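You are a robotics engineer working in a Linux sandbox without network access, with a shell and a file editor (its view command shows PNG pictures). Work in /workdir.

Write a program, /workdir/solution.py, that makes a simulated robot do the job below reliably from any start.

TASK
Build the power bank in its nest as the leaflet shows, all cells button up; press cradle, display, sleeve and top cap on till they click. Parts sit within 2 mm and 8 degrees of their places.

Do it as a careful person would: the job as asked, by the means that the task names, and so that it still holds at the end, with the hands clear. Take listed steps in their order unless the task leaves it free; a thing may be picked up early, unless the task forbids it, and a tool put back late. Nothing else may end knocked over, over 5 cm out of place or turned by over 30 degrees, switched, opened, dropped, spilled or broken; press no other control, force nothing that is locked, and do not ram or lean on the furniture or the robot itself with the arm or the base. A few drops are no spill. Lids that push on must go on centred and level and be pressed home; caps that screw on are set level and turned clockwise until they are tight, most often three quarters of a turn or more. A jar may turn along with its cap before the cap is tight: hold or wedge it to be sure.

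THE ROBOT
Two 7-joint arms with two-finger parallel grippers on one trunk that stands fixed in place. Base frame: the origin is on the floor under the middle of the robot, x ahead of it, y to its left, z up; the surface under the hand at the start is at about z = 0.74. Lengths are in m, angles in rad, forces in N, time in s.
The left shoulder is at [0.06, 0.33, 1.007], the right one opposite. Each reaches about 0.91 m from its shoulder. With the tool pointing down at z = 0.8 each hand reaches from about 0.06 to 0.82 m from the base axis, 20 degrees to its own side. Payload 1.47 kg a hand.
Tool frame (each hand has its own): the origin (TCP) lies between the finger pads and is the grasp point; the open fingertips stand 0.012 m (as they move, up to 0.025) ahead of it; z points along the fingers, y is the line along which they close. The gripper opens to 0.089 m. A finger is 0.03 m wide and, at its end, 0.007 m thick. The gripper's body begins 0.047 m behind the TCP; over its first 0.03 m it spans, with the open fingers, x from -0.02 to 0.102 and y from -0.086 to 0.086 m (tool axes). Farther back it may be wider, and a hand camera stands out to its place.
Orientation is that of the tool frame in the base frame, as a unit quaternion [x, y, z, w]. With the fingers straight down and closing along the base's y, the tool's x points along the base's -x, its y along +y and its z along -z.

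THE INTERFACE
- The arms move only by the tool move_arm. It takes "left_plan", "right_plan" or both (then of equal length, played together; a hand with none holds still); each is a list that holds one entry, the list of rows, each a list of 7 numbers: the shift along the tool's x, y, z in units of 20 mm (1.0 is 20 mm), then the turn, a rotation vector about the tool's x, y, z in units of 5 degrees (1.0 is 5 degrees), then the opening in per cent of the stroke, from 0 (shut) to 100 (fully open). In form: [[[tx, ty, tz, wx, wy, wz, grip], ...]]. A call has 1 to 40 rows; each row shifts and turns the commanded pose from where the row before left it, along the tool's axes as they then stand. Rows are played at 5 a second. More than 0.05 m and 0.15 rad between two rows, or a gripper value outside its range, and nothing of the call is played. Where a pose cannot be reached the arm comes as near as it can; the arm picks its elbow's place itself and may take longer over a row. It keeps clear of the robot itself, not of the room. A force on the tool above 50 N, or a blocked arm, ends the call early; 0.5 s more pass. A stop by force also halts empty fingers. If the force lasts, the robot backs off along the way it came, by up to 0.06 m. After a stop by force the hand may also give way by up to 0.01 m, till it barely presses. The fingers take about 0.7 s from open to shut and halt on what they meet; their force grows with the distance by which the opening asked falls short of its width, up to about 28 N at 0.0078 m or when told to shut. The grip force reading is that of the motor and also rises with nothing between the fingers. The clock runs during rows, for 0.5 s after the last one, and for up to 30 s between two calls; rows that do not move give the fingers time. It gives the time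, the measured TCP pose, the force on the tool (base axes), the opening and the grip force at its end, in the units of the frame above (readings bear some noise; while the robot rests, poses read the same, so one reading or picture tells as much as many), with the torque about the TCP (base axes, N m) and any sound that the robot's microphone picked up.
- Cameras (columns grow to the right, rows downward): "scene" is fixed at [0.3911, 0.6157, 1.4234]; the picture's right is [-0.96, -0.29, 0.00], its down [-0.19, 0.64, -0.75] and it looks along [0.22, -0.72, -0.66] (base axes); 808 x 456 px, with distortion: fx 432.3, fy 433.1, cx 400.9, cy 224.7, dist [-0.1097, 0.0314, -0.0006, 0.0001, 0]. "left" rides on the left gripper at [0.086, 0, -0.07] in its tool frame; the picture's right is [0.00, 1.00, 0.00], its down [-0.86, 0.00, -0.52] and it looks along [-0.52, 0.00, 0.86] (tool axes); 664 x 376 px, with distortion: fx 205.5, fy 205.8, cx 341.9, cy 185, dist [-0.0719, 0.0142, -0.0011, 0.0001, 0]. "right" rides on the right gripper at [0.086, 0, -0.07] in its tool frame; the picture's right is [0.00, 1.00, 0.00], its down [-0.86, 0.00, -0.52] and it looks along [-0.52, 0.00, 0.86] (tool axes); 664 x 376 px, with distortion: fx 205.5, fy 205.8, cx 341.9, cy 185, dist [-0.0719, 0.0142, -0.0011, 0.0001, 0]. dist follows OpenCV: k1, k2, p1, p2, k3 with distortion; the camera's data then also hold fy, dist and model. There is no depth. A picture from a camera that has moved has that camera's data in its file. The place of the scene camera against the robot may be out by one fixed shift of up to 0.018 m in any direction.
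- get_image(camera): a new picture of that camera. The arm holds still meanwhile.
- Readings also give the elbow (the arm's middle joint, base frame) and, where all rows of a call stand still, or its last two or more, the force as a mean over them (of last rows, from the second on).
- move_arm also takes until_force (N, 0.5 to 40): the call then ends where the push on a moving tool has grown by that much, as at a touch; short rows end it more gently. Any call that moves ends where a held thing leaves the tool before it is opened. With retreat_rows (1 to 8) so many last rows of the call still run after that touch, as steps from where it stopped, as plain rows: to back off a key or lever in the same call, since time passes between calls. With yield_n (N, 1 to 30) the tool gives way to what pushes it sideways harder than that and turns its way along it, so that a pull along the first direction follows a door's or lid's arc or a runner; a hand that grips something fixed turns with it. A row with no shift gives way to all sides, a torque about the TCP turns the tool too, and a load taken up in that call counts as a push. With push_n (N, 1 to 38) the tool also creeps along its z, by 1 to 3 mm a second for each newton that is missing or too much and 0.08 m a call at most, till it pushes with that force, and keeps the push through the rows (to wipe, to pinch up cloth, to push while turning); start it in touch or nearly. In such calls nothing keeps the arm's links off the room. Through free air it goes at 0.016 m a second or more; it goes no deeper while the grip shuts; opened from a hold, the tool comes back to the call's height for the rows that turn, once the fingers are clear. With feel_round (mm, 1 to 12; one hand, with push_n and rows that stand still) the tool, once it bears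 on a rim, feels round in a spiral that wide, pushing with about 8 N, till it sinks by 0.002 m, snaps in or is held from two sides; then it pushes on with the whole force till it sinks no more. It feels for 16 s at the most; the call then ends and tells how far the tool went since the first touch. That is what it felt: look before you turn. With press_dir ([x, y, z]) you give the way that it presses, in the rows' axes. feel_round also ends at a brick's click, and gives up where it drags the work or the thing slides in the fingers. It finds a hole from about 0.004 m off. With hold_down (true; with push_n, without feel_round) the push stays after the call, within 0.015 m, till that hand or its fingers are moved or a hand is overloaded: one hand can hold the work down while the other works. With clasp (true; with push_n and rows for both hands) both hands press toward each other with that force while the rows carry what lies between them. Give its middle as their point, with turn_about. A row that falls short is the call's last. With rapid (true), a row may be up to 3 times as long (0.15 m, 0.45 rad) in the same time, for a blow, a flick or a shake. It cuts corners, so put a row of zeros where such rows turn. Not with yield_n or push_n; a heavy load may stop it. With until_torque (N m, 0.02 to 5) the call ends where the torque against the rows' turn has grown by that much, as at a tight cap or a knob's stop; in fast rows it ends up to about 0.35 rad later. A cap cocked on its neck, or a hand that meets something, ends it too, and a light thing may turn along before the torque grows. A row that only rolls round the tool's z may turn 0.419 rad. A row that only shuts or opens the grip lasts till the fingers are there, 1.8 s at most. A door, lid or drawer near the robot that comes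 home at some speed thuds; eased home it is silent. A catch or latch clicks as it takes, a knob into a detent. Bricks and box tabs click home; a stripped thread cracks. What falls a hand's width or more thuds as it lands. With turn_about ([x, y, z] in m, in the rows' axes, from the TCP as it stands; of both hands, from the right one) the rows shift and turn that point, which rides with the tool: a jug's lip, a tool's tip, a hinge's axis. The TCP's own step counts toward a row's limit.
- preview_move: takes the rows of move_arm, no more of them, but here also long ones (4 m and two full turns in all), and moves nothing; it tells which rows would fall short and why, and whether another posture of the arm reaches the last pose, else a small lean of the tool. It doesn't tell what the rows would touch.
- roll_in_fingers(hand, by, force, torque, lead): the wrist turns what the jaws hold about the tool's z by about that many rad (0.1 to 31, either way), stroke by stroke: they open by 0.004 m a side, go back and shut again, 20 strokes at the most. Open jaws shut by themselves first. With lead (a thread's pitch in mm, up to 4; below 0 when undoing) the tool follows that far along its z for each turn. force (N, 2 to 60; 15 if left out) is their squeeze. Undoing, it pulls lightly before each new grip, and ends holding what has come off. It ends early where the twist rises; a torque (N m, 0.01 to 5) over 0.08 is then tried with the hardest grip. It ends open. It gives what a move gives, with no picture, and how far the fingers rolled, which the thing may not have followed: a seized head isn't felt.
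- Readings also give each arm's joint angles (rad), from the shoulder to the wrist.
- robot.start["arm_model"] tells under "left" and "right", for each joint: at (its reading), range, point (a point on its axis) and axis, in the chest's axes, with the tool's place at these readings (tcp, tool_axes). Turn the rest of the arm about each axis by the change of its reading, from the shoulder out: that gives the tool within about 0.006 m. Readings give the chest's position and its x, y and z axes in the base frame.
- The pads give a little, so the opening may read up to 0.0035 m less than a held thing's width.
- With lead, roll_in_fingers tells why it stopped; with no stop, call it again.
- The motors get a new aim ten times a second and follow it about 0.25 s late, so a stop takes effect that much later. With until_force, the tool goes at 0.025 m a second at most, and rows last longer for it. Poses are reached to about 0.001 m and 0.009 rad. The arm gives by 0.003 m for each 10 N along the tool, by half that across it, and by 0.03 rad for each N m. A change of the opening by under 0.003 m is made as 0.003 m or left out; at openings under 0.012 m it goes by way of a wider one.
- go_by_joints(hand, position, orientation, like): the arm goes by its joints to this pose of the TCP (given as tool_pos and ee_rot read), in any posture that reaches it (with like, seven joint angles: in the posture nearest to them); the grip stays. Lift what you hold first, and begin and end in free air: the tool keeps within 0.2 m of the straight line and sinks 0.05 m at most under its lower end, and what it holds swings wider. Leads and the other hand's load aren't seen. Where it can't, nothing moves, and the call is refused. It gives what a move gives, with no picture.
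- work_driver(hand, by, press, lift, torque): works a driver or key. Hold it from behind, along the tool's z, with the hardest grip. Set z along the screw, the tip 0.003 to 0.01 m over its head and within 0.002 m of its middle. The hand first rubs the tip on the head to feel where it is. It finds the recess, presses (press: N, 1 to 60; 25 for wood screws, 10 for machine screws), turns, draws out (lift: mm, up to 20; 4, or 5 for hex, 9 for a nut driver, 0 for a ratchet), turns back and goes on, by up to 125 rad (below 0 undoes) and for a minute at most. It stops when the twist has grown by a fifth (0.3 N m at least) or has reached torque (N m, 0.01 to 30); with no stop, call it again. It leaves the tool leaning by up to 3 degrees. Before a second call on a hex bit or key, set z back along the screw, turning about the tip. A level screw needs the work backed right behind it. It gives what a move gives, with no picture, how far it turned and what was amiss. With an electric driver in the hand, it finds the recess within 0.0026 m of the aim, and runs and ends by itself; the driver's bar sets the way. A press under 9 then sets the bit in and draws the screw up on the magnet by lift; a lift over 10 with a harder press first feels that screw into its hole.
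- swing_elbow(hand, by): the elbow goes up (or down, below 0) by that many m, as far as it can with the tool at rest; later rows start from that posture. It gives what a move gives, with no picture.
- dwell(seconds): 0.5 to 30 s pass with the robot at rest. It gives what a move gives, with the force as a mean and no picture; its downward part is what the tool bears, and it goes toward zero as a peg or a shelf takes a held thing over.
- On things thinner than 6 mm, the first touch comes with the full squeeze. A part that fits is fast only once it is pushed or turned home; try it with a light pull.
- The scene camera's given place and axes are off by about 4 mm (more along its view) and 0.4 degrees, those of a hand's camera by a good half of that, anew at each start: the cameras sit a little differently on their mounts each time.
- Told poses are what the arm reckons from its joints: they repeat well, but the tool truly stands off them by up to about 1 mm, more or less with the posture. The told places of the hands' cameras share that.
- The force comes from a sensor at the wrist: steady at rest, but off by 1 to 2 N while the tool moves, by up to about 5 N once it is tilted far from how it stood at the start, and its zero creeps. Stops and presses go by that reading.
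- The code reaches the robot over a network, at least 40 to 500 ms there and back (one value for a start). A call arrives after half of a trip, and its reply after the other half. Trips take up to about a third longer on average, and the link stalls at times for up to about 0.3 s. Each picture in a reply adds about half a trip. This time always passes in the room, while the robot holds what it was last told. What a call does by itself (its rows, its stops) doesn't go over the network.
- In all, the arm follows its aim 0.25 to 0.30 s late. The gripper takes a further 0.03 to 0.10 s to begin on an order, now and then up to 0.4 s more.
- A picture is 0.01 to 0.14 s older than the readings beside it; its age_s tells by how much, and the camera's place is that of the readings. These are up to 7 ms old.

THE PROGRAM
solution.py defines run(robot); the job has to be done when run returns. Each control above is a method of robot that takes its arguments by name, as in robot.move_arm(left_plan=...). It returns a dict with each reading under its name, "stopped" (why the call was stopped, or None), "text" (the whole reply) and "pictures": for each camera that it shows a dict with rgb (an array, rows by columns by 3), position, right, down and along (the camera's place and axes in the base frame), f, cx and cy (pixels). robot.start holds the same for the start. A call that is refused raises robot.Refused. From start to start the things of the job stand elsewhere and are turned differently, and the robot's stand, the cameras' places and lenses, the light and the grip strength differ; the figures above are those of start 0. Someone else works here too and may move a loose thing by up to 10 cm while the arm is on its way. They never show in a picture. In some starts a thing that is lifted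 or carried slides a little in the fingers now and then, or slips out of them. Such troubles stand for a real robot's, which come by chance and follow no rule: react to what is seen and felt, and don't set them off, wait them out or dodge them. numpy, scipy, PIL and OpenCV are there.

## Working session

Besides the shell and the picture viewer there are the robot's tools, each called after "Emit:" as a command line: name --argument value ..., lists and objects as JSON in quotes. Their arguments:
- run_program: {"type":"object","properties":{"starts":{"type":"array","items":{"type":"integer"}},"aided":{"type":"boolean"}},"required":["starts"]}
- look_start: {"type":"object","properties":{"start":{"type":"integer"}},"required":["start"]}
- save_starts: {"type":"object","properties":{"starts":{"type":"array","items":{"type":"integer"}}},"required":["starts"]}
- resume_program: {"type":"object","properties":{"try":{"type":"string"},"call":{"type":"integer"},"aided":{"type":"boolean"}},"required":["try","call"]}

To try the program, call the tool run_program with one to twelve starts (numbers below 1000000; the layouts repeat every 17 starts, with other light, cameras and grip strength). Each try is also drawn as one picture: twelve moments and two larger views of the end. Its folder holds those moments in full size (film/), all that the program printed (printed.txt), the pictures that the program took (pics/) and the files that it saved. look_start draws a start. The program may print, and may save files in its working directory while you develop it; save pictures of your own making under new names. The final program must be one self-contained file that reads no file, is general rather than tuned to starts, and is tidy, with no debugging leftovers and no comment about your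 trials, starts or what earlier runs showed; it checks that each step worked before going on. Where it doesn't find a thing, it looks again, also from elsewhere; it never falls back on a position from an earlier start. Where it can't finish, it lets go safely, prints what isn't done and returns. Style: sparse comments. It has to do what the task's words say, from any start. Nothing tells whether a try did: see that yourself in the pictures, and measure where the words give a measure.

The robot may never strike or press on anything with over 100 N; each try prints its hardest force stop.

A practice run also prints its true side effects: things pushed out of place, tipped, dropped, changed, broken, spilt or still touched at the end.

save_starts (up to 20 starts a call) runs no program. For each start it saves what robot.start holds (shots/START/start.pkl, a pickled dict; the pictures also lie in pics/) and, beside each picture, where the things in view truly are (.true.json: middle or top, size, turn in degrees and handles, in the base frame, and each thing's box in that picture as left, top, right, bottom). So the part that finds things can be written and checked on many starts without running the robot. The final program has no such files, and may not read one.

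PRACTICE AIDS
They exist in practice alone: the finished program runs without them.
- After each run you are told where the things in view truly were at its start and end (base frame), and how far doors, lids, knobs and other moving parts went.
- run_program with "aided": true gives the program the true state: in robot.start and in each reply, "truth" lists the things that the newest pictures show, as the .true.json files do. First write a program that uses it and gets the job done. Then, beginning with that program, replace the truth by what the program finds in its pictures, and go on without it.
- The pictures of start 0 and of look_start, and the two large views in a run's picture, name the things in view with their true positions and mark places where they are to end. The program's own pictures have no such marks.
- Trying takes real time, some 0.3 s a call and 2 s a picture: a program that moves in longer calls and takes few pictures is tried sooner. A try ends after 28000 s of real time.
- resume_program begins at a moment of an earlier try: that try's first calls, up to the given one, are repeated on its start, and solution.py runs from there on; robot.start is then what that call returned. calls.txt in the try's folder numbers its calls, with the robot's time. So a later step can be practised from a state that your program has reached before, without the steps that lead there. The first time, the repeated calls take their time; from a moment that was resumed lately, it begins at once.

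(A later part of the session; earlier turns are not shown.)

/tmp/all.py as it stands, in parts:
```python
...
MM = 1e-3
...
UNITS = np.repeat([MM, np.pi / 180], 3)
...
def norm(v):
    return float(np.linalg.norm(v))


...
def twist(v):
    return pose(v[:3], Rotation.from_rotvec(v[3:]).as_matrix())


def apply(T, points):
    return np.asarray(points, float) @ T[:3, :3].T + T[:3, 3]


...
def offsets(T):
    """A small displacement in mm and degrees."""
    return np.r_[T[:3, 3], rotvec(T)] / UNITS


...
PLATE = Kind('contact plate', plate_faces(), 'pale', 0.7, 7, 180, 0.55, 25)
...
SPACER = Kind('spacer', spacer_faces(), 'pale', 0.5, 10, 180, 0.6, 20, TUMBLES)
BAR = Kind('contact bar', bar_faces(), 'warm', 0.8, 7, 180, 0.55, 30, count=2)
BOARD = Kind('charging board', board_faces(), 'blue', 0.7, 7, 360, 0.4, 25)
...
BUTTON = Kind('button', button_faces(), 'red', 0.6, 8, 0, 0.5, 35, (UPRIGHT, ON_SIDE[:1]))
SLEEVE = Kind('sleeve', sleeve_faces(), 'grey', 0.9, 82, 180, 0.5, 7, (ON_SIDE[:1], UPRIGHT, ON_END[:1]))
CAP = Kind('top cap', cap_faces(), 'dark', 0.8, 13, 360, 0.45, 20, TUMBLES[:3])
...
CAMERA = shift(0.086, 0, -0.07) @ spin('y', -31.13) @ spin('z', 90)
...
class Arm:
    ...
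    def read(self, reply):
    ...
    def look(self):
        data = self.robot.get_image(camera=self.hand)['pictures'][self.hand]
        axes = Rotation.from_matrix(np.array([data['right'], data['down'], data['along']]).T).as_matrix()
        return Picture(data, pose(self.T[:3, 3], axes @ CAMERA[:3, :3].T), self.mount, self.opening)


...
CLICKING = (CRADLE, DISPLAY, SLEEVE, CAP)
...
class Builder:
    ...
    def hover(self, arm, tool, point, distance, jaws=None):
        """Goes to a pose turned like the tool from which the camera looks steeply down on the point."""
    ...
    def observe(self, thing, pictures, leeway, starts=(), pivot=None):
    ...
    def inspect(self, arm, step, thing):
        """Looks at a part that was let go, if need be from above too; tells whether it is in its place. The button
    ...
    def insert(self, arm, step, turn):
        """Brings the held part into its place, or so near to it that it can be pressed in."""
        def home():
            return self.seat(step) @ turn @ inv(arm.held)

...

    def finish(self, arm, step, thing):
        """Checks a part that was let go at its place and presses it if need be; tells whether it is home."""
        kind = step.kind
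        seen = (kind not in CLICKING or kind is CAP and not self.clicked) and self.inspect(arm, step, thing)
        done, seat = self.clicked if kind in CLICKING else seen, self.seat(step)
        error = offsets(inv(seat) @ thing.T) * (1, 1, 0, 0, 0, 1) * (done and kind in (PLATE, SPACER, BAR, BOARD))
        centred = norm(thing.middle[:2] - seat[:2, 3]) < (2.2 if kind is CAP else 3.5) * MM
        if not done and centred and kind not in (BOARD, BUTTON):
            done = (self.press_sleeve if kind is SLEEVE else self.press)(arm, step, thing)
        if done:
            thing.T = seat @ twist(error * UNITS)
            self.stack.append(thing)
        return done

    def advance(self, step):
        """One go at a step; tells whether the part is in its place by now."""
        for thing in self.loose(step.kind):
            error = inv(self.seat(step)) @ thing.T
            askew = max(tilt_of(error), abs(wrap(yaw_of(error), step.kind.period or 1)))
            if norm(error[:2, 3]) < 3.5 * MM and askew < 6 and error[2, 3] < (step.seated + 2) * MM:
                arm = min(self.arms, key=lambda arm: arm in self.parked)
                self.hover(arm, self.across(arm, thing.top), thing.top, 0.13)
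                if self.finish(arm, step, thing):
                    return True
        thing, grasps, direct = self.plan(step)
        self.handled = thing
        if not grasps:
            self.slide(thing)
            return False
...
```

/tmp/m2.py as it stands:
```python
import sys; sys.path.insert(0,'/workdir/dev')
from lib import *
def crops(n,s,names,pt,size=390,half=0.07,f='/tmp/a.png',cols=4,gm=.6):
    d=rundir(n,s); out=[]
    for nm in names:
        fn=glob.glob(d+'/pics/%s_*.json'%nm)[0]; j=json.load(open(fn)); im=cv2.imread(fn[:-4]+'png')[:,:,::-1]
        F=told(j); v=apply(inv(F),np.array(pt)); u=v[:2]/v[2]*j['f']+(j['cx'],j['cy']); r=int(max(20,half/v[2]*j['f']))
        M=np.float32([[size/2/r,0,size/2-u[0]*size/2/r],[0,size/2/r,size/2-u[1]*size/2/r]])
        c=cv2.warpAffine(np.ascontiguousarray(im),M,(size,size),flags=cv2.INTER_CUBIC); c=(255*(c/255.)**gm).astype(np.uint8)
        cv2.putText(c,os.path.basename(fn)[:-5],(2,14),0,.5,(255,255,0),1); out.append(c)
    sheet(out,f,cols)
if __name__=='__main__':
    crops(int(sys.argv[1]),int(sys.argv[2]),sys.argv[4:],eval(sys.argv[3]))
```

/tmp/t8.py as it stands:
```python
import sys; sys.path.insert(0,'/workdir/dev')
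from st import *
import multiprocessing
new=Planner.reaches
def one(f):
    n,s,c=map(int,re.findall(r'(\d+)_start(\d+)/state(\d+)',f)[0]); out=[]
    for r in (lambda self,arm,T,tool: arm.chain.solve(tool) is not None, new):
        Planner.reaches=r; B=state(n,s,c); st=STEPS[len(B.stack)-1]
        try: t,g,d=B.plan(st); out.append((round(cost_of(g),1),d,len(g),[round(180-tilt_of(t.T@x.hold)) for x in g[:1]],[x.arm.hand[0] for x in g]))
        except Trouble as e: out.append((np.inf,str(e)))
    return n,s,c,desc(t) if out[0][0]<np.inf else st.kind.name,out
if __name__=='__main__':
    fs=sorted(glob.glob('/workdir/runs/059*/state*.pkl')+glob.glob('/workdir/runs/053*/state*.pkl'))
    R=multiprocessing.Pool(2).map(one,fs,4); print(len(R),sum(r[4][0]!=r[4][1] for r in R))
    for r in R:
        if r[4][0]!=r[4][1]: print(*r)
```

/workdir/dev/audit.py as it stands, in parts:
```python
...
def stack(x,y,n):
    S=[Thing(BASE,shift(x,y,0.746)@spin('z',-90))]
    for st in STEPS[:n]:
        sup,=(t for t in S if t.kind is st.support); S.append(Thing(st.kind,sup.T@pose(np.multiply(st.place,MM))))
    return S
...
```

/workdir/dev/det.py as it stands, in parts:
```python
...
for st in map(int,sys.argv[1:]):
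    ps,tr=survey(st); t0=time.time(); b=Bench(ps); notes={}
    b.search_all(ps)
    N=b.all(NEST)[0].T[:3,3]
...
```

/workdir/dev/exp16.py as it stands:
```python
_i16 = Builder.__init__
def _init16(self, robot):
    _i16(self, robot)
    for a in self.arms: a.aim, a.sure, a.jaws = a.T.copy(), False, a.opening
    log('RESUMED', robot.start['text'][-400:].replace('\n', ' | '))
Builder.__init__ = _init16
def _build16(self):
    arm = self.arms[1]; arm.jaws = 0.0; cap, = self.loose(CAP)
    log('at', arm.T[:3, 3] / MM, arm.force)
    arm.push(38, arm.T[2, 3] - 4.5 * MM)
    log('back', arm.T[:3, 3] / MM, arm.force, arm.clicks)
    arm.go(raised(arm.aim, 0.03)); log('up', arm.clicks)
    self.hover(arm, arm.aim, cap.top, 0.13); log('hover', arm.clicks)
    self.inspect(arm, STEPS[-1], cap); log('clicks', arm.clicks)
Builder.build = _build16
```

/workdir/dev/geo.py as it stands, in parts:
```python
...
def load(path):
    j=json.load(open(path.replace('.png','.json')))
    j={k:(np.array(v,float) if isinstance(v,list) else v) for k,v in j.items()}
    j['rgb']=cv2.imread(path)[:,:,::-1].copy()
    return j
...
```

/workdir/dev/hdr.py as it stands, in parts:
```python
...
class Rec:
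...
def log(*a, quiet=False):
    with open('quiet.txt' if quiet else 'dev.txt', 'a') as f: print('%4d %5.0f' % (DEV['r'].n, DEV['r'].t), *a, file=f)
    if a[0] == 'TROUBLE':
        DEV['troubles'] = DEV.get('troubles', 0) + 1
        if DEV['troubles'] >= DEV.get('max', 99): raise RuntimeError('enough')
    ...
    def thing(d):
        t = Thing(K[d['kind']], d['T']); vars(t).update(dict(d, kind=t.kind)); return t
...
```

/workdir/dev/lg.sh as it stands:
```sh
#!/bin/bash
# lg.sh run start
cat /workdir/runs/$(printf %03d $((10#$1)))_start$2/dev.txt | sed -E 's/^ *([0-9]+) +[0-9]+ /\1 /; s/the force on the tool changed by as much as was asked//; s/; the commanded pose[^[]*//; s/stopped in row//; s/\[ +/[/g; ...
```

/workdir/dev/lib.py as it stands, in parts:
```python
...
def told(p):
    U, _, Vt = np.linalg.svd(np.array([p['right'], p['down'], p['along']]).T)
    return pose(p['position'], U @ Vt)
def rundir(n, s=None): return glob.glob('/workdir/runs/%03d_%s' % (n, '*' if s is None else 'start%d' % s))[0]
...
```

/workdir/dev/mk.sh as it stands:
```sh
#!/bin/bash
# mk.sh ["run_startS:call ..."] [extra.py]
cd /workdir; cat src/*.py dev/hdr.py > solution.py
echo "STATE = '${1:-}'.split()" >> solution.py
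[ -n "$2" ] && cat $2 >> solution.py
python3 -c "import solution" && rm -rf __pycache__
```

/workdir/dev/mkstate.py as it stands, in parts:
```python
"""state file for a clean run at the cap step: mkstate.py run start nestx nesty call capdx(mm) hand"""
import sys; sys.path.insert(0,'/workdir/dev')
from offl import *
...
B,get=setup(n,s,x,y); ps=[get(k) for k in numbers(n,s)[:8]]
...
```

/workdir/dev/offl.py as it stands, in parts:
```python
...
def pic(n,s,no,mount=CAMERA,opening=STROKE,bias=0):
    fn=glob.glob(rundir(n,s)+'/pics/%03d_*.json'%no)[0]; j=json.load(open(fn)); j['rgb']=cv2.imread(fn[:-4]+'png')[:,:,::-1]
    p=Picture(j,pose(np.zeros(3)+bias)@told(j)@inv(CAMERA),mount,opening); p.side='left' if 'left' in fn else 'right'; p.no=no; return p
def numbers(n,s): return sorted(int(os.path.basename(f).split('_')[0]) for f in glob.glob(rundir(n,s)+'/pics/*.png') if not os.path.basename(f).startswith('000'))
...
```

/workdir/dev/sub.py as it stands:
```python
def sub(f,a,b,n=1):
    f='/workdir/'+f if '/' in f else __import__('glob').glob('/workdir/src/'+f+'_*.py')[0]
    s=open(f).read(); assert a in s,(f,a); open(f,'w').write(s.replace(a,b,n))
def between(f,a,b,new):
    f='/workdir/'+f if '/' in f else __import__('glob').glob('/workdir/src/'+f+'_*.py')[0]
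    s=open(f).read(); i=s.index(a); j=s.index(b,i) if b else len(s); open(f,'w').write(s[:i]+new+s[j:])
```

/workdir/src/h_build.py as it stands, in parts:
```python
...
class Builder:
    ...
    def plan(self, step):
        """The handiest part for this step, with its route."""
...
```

```bash
cd /workdir; kill -- -$(cat /tmp/bash_jobs.1000/fab73352b2ab/pid); sleep 1; python3 - <<'E'
s=open('/tmp/t8.py').read()
s=s[:s.index("if __name__")].replace("try: t,g,d=B.plan(st);","t0=time.time()\n        try: t,g,d=B.plan(st);").replace("return n,s,c,","return round(time.time()-t0),n,s,c,")+'''if __name__=='__main__':
    fs=sorted(glob.glob('/workdir/runs/059_start144/state*.pkl')+glob.glob('/workdir/runs/059_start153/state*.pkl')+glob.glob('/workdir/runs/053_start123/state*.pkl'))
    print(len(fs),flush=True)
    for i,r in enumerate(multiprocessing.Pool(2).imap_unordered(one,fs)):
        if r[5][0]!=r[5][1] or r[0]>15: print(i,*r,flush=True)
    print('done')
'''
open('/tmp/t8.py','w').write(s)
E
time timeout 400 python3 /tmp/t8.py
```

```text
88
0 40 53 123 1010 button [ 523.6 -110.4  750.6] yaw -4 tilt 90 [(np.float64(2.9), False, 1, [0], ['r']), (np.float64(2.9), False, 1, [0], ['r'])]
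1 42 53 123 1022 button [ 523.6 -110.4  750.6] yaw -4 tilt 90 [(np.float64(2.9), False, 1, [0], ['r']), (np.float64(2.9), False, 1, [0], ['r'])]
2 39 53 123 1034 button [ 523.6 -110.4  750.6] yaw -4 tilt 90 [(np.float64(2.9), False, 1, [0], ['r']), (np.float64(2.9), False, 1, [0], ['r'])]
3 40 53 123 1078 button [ 523.1 -108.3  750.6] yaw 91 tilt 90 [(np.float64(2.7), False, 1, [0], ['r']), (np.float64(2.7), False, 1, [0], ['r'])]
4 39 53 123 1096 button [523.6 -50.4 750.6] yaw 45 tilt 90 [(np.float64(2.0), False, 1, [0], ['r']), (np.float64(2.0), False, 1, [0], ['r'])]
5 38 53 123 1111 button [523.6 -30.4 750.6] yaw 27 tilt 90 [(np.float64(2.0), False, 1, [0], ['r']), (np.float64(2.0), False, 1, [0], ['r'])]
6 37 53 123 1123 button [523.6 -30.4 750.6] yaw 18 tilt 90 [(np.float64(2.0), False, 1, [0], ['r']), (np.float64(2.0), False, 1, [0], ['r'])]
7 37 53 123 1135 button [523.6 -30.4 750.6] yaw 14 tilt 90 [(np.float64(2.0), False, 1, [0], ['r']), (np.float64(2.0), False, 1, [0], ['r'])]
33 34 53 123 1147 button [523.6 -30.4 750.6] yaw 11 tilt 90 [(np.float64(2.0), False, 1, [0], ['r']), (np.float64(2.0), False, 1, [0], ['r'])]
real	6m40.015s
user	0m0.360s
sys	0m0.046s
```

```bash
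cd /workdir; sed -i "s#053_start123#059_start148#" /tmp/t8.py; time timeout 300 python3 /tmp/t8.py
```

```text
62
done
real	1m14.569s
user	2m10.758s
sys	0m0.130s
```

```bash
cd /workdir; dev/mk.sh "060_start162:585" dev/exp16.py
```

```text
(no output)
```

Emit:
resume_program --try "060_start162" --call 585

```text
start 162: the program ran to its end; ended at 1036 s after 21 calls; force stops 0; side effects: none; picture: runs/062_start162/film.png
truly, at the start (base frame, m): contact plate middle [0.495, 0.095, 0.755], turned -90.0 degrees; lithium cell middle [0.602, -0.176, 0.778], turned 123.0 degrees; lithium cell middle [0.566, -0.253, 0.778], turned -76.0 degrees; lithium cell middle [0.654, -0.034, 0.778], turned 113.0 degrees; lithium cell middle [0.596, -0.291, 0.778], turned 165.0 degrees; lithium cell middle [0.717, 0.073, 0.778], turned 141.0 degrees; lithium cell middle [0.626, -0.246, 0.778], turned -157.0 degrees; lithium cell middle [0.7, -0.027, 0.778], turned -41.0 degrees; lithium cell middle [0.706, -0.338, 0.778], turned -69.0 degrees; cell spacer middle [0.654, 0.077, 0.756], turned 101.0 degrees; contact bar middle [0.485, 0.22, 0.758], turned -90.0 degrees; contact bar middle [0.53, 0.22, 0.758], turned -90.0 degrees; charging board middle [0.6, 0.22, 0.76], turned -90.0 degrees; cell cradle middle [0.549, 0.117, 0.76], turned -90.0 degrees; charge display middle [0.565, 0.31, 0.749], turned -136.0 degrees; metal sleeve middle [0.508, -0.149, 0.769], turned 2.0 degrees
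truly, at the end (base frame, m): contact plate middle [0.57, -0.035, 0.757], turned -90.0 degrees; lithium cell middle [0.56, -0.024, 0.791], turned 158.0 degrees; lithium cell middle [0.56, -0.045, 0.791], turned -22.0 degrees; lithium cell middle [0.56, -0.004, 0.791], turned 113.0 degrees; lithium cell middle [0.56, -0.065, 0.791], turned 137.0 degrees; lithium cell middle [0.58, -0.024, 0.791], turned 90.0 degrees; lithium cell middle [0.58, -0.045, 0.791], turned -135.0 degrees; lithium cell middle [0.58, -0.004, 0.791], turned -90.0 degrees; lithium cell middle [0.58, -0.065, 0.791], turned 1.0 degrees; cell spacer middle [0.57, -0.035, 0.825], turned 90.0 degrees; contact bar middle [0.56, -0.035, 0.828], turned -90.0 degrees; contact bar middle [0.58, -0.035, 0.828], turned -90.0 degrees; charging board middle [0.57, -0.035, 0.837], turned -90.0 degrees; cell cradle middle [0.57, -0.035, 0.77], turned -90.0 degrees; charge display middle [0.57, -0.041, 0.838], turned 90.0 degrees; metal sleeve middle [0.57, -0.035, 0.797], turned 90.0 degrees
not done: top cap
```

```bash
cd /workdir; W=220 dev/lg.sh 62 162; head -30 runs/062_start162/calls.txt | tail -12;  tail -25 runs/062_start162/calls.txt | tr '\n' ';'
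```

```text
585 RESUMED 0.077, 1.642, -0.045, 1.0, -1.033] | right_elbow: [0.2259, -0.244, 1.239] | right joints allow a turn about the tool's z of: [4.712, -2.443] | chest position: [-0.0, -0.0, 1.0071] | chest axes: [[1.0, 0.0, 0.
585 at [573.7 -35.3 872.5] [0.1 -0.3 0.9]
586 push [573.4 -35.5 4.3] 0.4 [1.8 1. 4.9] 0 
587 push [573.8 -35.3 4.2] 0.3 [-0.8 -0.6 11.] 0 
588 push [573.7 -35.4 4.] 0.2 [0.6 -0.1 15.3] 0 
589 push [573.7 -35.3 3.7] 0.4 [0.8 -0.2 18.8] 0 
590 push [573.9 -35.2 3.6] 0.3 [-0.3 -1. 24.2] 0 
591 push [574. -35.2 3.5] 0.5 [-1.3 -1.3 29.4] 0 
592 push [574.1 -35.1 3.4] 0.3 [-0.2 -1.3 33.7] 0 
593 push [573.9 -35.1 3.3] 0.8 [0.4 -0.8 38.5] 0 
594 back [573.9 -35.1 872.2] [0.2 -0.6 2.] 0
595 >>> heard: snap
595 up 1
597 hover 1
598 inspect top cap 0.65 [1.62 3.58 1.12 -0.04 0.99 0.26] 0.35
600 inspect top cap 0.64 [1.63 3.55 1.08 0.16 1.13 0.28] 0.37
600 clicks 1
606 END cpu 4
19 26.9 s go_by_joints
20 27.7 s move_arm
21 27.8 s get_image
22 29.6 s go_by_joints
23 30.5 s move_arm
24 30.5 s get_image
25 31.9 s go_by_joints
26 32.7 s move_arm
27 32.8 s get_image
28 34.6 s go_by_joints
29 35.4 s move_arm
30 35.5 s get_image
582 997.8 s move_arm;583 997.9 s get_image;584 1003.1 s move_arm;585 1006.4 s move_arm;586 1007.2 s move_arm;587 1008.0 s move_arm;588 1009.0 s move_arm;589 1009.8 s move_arm;590 1010.6 s move_arm;591 1011.4 s move_arm;592 1012.2 s move_arm;593 1013.0 s move_arm;594 1014.4 s move_arm;595 1015.9 s move_arm;596 1017.7 s go_by_joints;597 1019.3 s move_arm;598 1019.4 s get_image;599 1021.0 s move_arm;600 1021.1 s get_image;601 1026.5 s go_by_joints;602 1027.3 s move_arm;603 1030.6 s go_by_joints;604 1031.4 s move_arm;605 1034.8 s go_by_joints;606 1035.6 s move_arm;
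```

View /workdir/runs/062_start162/film.png

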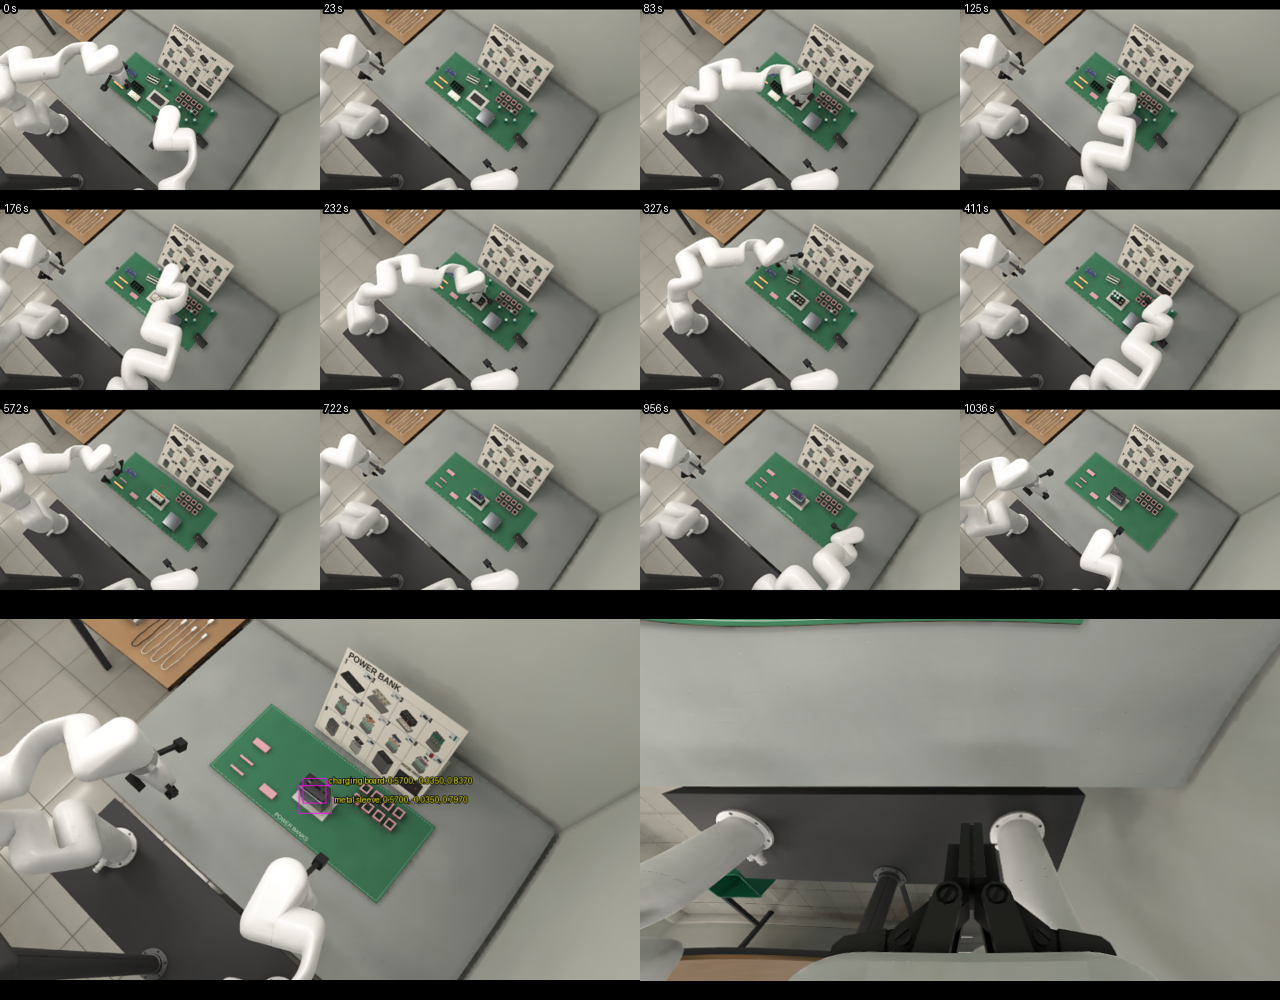

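```bash
cd /workdir; cat > /tmp/e2.py <<'E'
import sys; sys.path.insert(0,'/workdir/dev')
from sub import *
between('h','    def finish(self, arm, step, thing):','    def advance(self, step):','''    def centred(self, step, thing):
        error = apply(inv(self.seat(step)), thing.middle)[:2] / MM
        return np.abs(error).max() < 1.9 if step.kind is CAP else norm(error) < 3.5

    def check_cap(self, arm, step, cap):
        """The cap also clicks with its lip outside the sleeve, and then cannot be drawn off with one hand."""
        self.hover(arm, arm.aim, cap.top, 0.13)
        cap.T = self.observe(cap, [arm.look()], (1, 1, 1.5, 3, 3, 3), [self.seat(step)]).T
        log('clicked cap', offsets(inv(self.seat(step)) @ cap.T))
        if norm((cap.T - self.seat(step))[:2, 3]) > 2.5 * MM:
            raise RuntimeError(f'the {CAP.name} has clicked beside its place')

    def finish(self, arm, step, thing):
        """Checks a part that was let go at its place and presses it if need be; tells whether it is home."""
        kind = step.kind
        seen = (kind not in CLICKING or kind is CAP and not self.clicked) and self.inspect(arm, step, thing)
        done, seat = self.clicked if kind in CLICKING else seen, self.seat(step)
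        trust = {PLATE: 1, SPACER: 1, BAR: 1, BOARD: 0.5}.get(kind, 0) * done
        error = offsets(inv(seat) @ thing.T) * (1, 1, 0, 0, 0, 1) * trust
        if not done and self.centred(step, thing) and kind not in (BOARD, BUTTON):
            done = (self.press_sleeve if kind is SLEEVE else self.press)(arm, step, thing)
        if done and kind is CAP:
            self.check_cap(arm, step, thing)
        if done:
            thing.T = seat @ twist(error * UNITS)
            self.stack.append(thing)
        return done

''')
sub('h','''            if norm(error[:2, 3]) < 3.5 * MM and askew < 6 and error[2, 3] < (step.seated + 2) * MM:
''','''            near = norm(error[:2, 3]) < 3.5 * MM and askew < 6 and error[2, 3] < (step.seated + 2) * MM
            if near or step.kind is CAP and self.clicked:
''')
E
python3 /tmp/e2.py; cat src/*.py > /tmp/all.py; python3 dev/flake.py /tmp/all.py | grep -v "{'log'}"; awk 'length>120' /tmp/all.py | grep -v "log(" ; python3 dev/mkstate.py 60 162 .57 -.035 582 3.3 right; sed -i '/^def _build16/,$d' dev/exp16.py; dev/mk.sh "060_start162:582" dev/exp16.py
```

```text
unused []
unused methods []
unused attrs set()
['nest [570.3 -33.6 753.8] yaw -90 tilt 0', 'rack [ 673.1 -196.5  756.1] yaw 90 tilt 0', 'base [570.3 -33.6 755.5] yaw -90 tilt 0'] top cap [573.6 -33.6 843.3] yaw -90 tilt 0 [[ 0.442 -0.372]
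 [ 0.738  0.304]]
```

Emit:
resume_program --try "060_start162" --call 582

```text
start 162: the program ran to its end; ended at 1046 s after 35 calls; force stops 0; side effects: none; picture: runs/063_start162/film.png
truly, at the start (base frame, m): contact plate middle [0.495, 0.095, 0.755], turned -90.0 degrees; lithium cell middle [0.602, -0.176, 0.778], turned 123.0 degrees; lithium cell middle [0.566, -0.253, 0.778], turned -76.0 degrees; lithium cell middle [0.654, -0.034, 0.778], turned 113.0 degrees; lithium cell middle [0.596, -0.291, 0.778], turned 165.0 degrees; lithium cell middle [0.717, 0.073, 0.778], turned 141.0 degrees; lithium cell middle [0.626, -0.246, 0.778], turned -157.0 degrees; lithium cell middle [0.7, -0.027, 0.778], turned -41.0 degrees; lithium cell middle [0.706, -0.338, 0.778], turned -69.0 degrees; cell spacer middle [0.654, 0.077, 0.756], turned 101.0 degrees; contact bar middle [0.485, 0.22, 0.758], turned -90.0 degrees; contact bar middle [0.53, 0.22, 0.758], turned -90.0 degrees; charging board middle [0.6, 0.22, 0.76], turned -90.0 degrees; cell cradle middle [0.549, 0.117, 0.76], turned -90.0 degrees; charge display middle [0.565, 0.31, 0.749], turned -136.0 degrees; metal sleeve middle [0.508, -0.149, 0.769], turned 2.0 degrees
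truly, at the end (base frame, m): contact plate middle [0.57, -0.035, 0.757], turned -90.0 degrees; lithium cell middle [0.56, -0.024, 0.791], turned 158.0 degrees; lithium cell middle [0.56, -0.045, 0.791], turned -22.0 degrees; lithium cell middle [0.559, -0.004, 0.791], turned 113.0 degrees; lithium cell middle [0.56, -0.065, 0.791], turned 137.0 degrees; lithium cell middle [0.58, -0.024, 0.791], turned 90.0 degrees; lithium cell middle [0.58, -0.045, 0.791], turned -135.0 degrees; lithium cell middle [0.58, -0.004, 0.791], turned -90.0 degrees; lithium cell middle [0.58, -0.065, 0.791], turned 1.0 degrees; cell spacer middle [0.57, -0.035, 0.825], turned 90.0 degrees; contact bar middle [0.56, -0.035, 0.828], turned -90.0 degrees; contact bar middle [0.58, -0.035, 0.828], turned -90.0 degrees; charging board middle [0.57, -0.035, 0.837], turned -90.0 degrees; cell cradle middle [0.57, -0.035, 0.77], turned -90.0 degrees; charge display middle [0.57, -0.041, 0.838], turned 90.0 degrees; metal sleeve middle [0.57, -0.035, 0.797], turned 90.0 degrees
the power bank is built
```

```bash
cd /workdir; W=150 dev/lg.sh 63 162
```

```text
582 RESUMED 0, 0.3] | right_mean force: [0.47, 0.04, 0.19] | right_ft_torque: [-0.02, 0.06, -0.02] | right_opening: 0.0512 | right_grip_force: 0.1 | r
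582 == STEP 17 top cap cpu 1
585 inspect top cap 0.63 [1.63 3.48 0.83 -0. 0.69 0.27] 0.3
587 inspect top cap 0.63 [1.69 3.34 0.82 -0.11 0.84 0.23] 0.34
587 grasp right direct 1.8 [-0. 0. 29.05] 1 47
591 sight top cap 0.47 [0.35 0.21 -0.75 -0.04 -0.06 0.05] [573.88 -35.56 841.89] 0.8 2
593 last look 0.55 [-0.72 0.03 0.23 0.03 0.51 0.38]
595 gripped 46.9 [0.18 0.14 -0.44] [0.6 0.2 0.3]
598 in hand top cap [0.56 0.53 0.53 0.5 0.5 0.48 0.47 0.45] [-0.05 0.03 0.01 0.03 0.16 0.25]
598 track spacer 0.45 [1.29 -0.31 -0.02 0.] [1.29 -0.31 0.]
600 lower [0.42 -0.15 1.15] [0.4 -0.2 0.9]
602 inspect top cap 0.57 [-0.18 0.34 1.34 0.04 0.32 -0.12] 0.48
604 TOUCH [0.33 -0.38 0.91] [0.7 -0.2 0.9]
605 push [570.7 -35.1 3.71] 0.3 [0.5 -0.1 5.3] 0 
606 push [570.4 -35. 3.51] 0.4 [1.4 0. 9.8] 0 
607 push [570.6 -34.8 3.21] 0.3 [-0.1 -0.9 14.4] 0 
608 >>> heard: snap
608 push [570.3 -35. 2.41] 0.3 [0.6 -0.5 17.6] 1 
611 clicked cap [-0.14 0.07 0.66 -0.03 1.28 0.13]
617 END cpu 7
```

```bash
cd /workdir; cat > /tmp/t9.py <<'E'
import sys; sys.path.insert(0,'/workdir/dev'); sys.path.insert(0,'/tmp')
from offl import *
from m2 import crops
ims=[]
for s,pt in ((154,(.671,.054,.756)),(158,(.654,.119,.756)),(160,(.613,.215,.756))):
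    N=[]
    for no in numbers(60,s)[14:]:
        j=json.load(open(glob.glob(rundir(60,s)+'/pics/%03d_*.json'%no)[0])); F=told(j)@inv(CAMERA)
        if norm(F[:2,3]-pt[:2])<.02 and F[2,3]<.81: N.append(no)
    allN=numbers(60,s); print(s,N)
    k=allN.index(N[0]); sel=[allN[k-1],N[0]]+[allN[allN.index(N[1])-1],N[1]] if len(N)>1 else allN[k-1:k+3]
    crops(60,s,['%03d'%x for x in sel],pt,size=300,half=.08,f='/tmp/c%d.png'%s); ims.append(cv2.imread('/tmp/c%d.png'%s))
cv2.imwrite('/tmp/a.png',np.vstack(ims))
E
python3 /tmp/t9.py
```

```text
154 [292]
158 [292]
160 [364]
```

View /tmp/a.png

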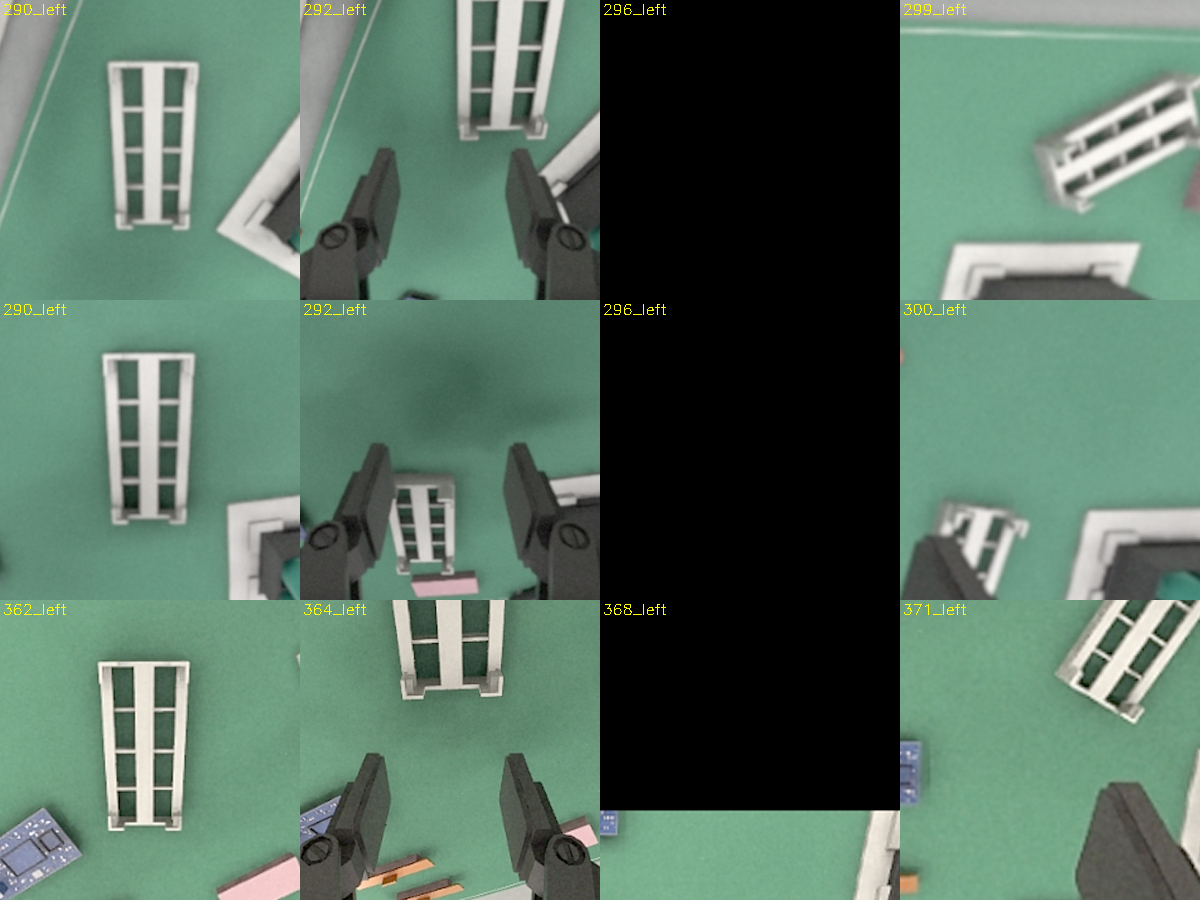

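```bash
cd /workdir; cp -r src dev/src_v15 2>/dev/null; ls; ls dev; wc -l src/*.py; cat dev/clean.py; cat dev/mk.sh
```

```text
dev
pics
runs
shots
solution.py
src
start0
__pycache__
an1.py
an2.py
an3.py
an4.py
an5.py
arm0.py
audit.py
base0.py
bench0.pkl
bench1.pkl
bench10.pkl
bench11.pkl
bench12.pkl
bench13.pkl
bench14.pkl
bench15.pkl
bench16.pkl
bench2.pkl
bench3.pkl
bench4.pkl
bench5.pkl
bench6.pkl
bench7.pkl
bench8.pkl
bench9.pkl
cal1.py
cal2.py
cal3.py
cal4.py
calls.py
cases.py
clean.py
clean_v12.py
clean_v14.py
clean_v8.py
clicks.py
col1.py
compl.py
cont.py
det.py
det2.py
det3.py
exp1.py
exp10.py
exp11.py
exp12.py
exp13.py
exp14.py
exp15.py
exp16.py
exp2.py
exp3.py
exp4.py
exp5.py
exp6.py
exp7.py
exp8.py
exp9.py
fall.py
fall0
fall2.py
fall3.py
first.py
flake.py
geo.py
hdr.py
inh.py
ins.py
lag.py
last.sh
leaf.py
lg.sh
lib.py
lying_button.pkl
max10.py
max2.py
max4.py
max7.py
mk.sh
mkstate.py
mosaic.py
nov.py
obs.py
offl.py
param_parts.py
param_parts2.py
plan1.py
plan2.py
plan3.py
real.py
rec.py
resight.py
show.py
sliplist.py
slips.py
src_v1
src_v10
src_v11
src_v12
src_v13
src_v14
src_v15
src_v2
src_v3
src_v4
src_v5
src_v6
src_v7
src_v8
src_v9
st.py
steps.sh
sub.py
top.py
tr.py
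trk.py
truth.py
tune2.py
verify.py
why.py
   101 src/a_core.py
    85 src/b_mesh.py
   165 src/c_parts.py
   259 src/d_vision.py
   198 src/e_arm.py
   486 src/f_find.py
   335 src/g_plan.py
   717 src/h_build.py
  2346 total
import ast, glob, re
src = ''.join(open(f).read() for f in sorted(glob.glob('/workdir/src/*.py')))
lines = src.split('\n'); drop = set()
def is_log(n):
    if isinstance(n, ast.For): return all(map(is_log, n.body))
    if not (isinstance(n, ast.Expr) and isinstance(n.value, ast.Call)): return False
    f = n.value.func
    return isinstance(f, ast.Name) and f.id == 'log' or isinstance(f, ast.Attribute) and isinstance(f.value, ast.Name) and f.value.id == 'log'
for n in ast.walk(ast.parse(src)):
    if is_log(n): drop |= set(range(n.lineno - 1, n.end_lineno))
out = '\n'.join(l for i, l in enumerate(lines) if i not in drop)
assert not re.search(r'(?<![\w.])log\b', out); ast.parse(out)
open('/workdir/solution.py', 'w').write(out)
print(len(out.split('\n')), 'lines; longest', max(map(len, out.split('\n'))))
#!/bin/bash
# mk.sh ["run_startS:call ..."] [extra.py]
cd /workdir; cat src/*.py dev/hdr.py > solution.py
echo "STATE = '${1:-}'.split()" >> solution.py
[ -n "$2" ] && cat $2 >> solution.py
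python3 -c "import solution" && rm -rf __pycache__
```

```bash
cd /workdir; python3 dev/clean.py; cp solution.py dev/clean_v15.py; python3 dev/flake.py solution.py; grep -n "open(\|pickle\|import " solution.py; grep -n "#" solution.py | wc -l
```

```text
2307 lines; longest 120
unused []
unused methods []
unused attrs set()
2:import collections
3:import contextlib
4:import functools
5:import itertools
6:import re
8:import cv2
9:import numpy as np
10:from numpy.linalg import inv
11:from scipy import fft
12:from scipy.optimize import least_squares
13:from scipy.spatial import cKDTree
14:from scipy.spatial.transform import Rotation
25
```

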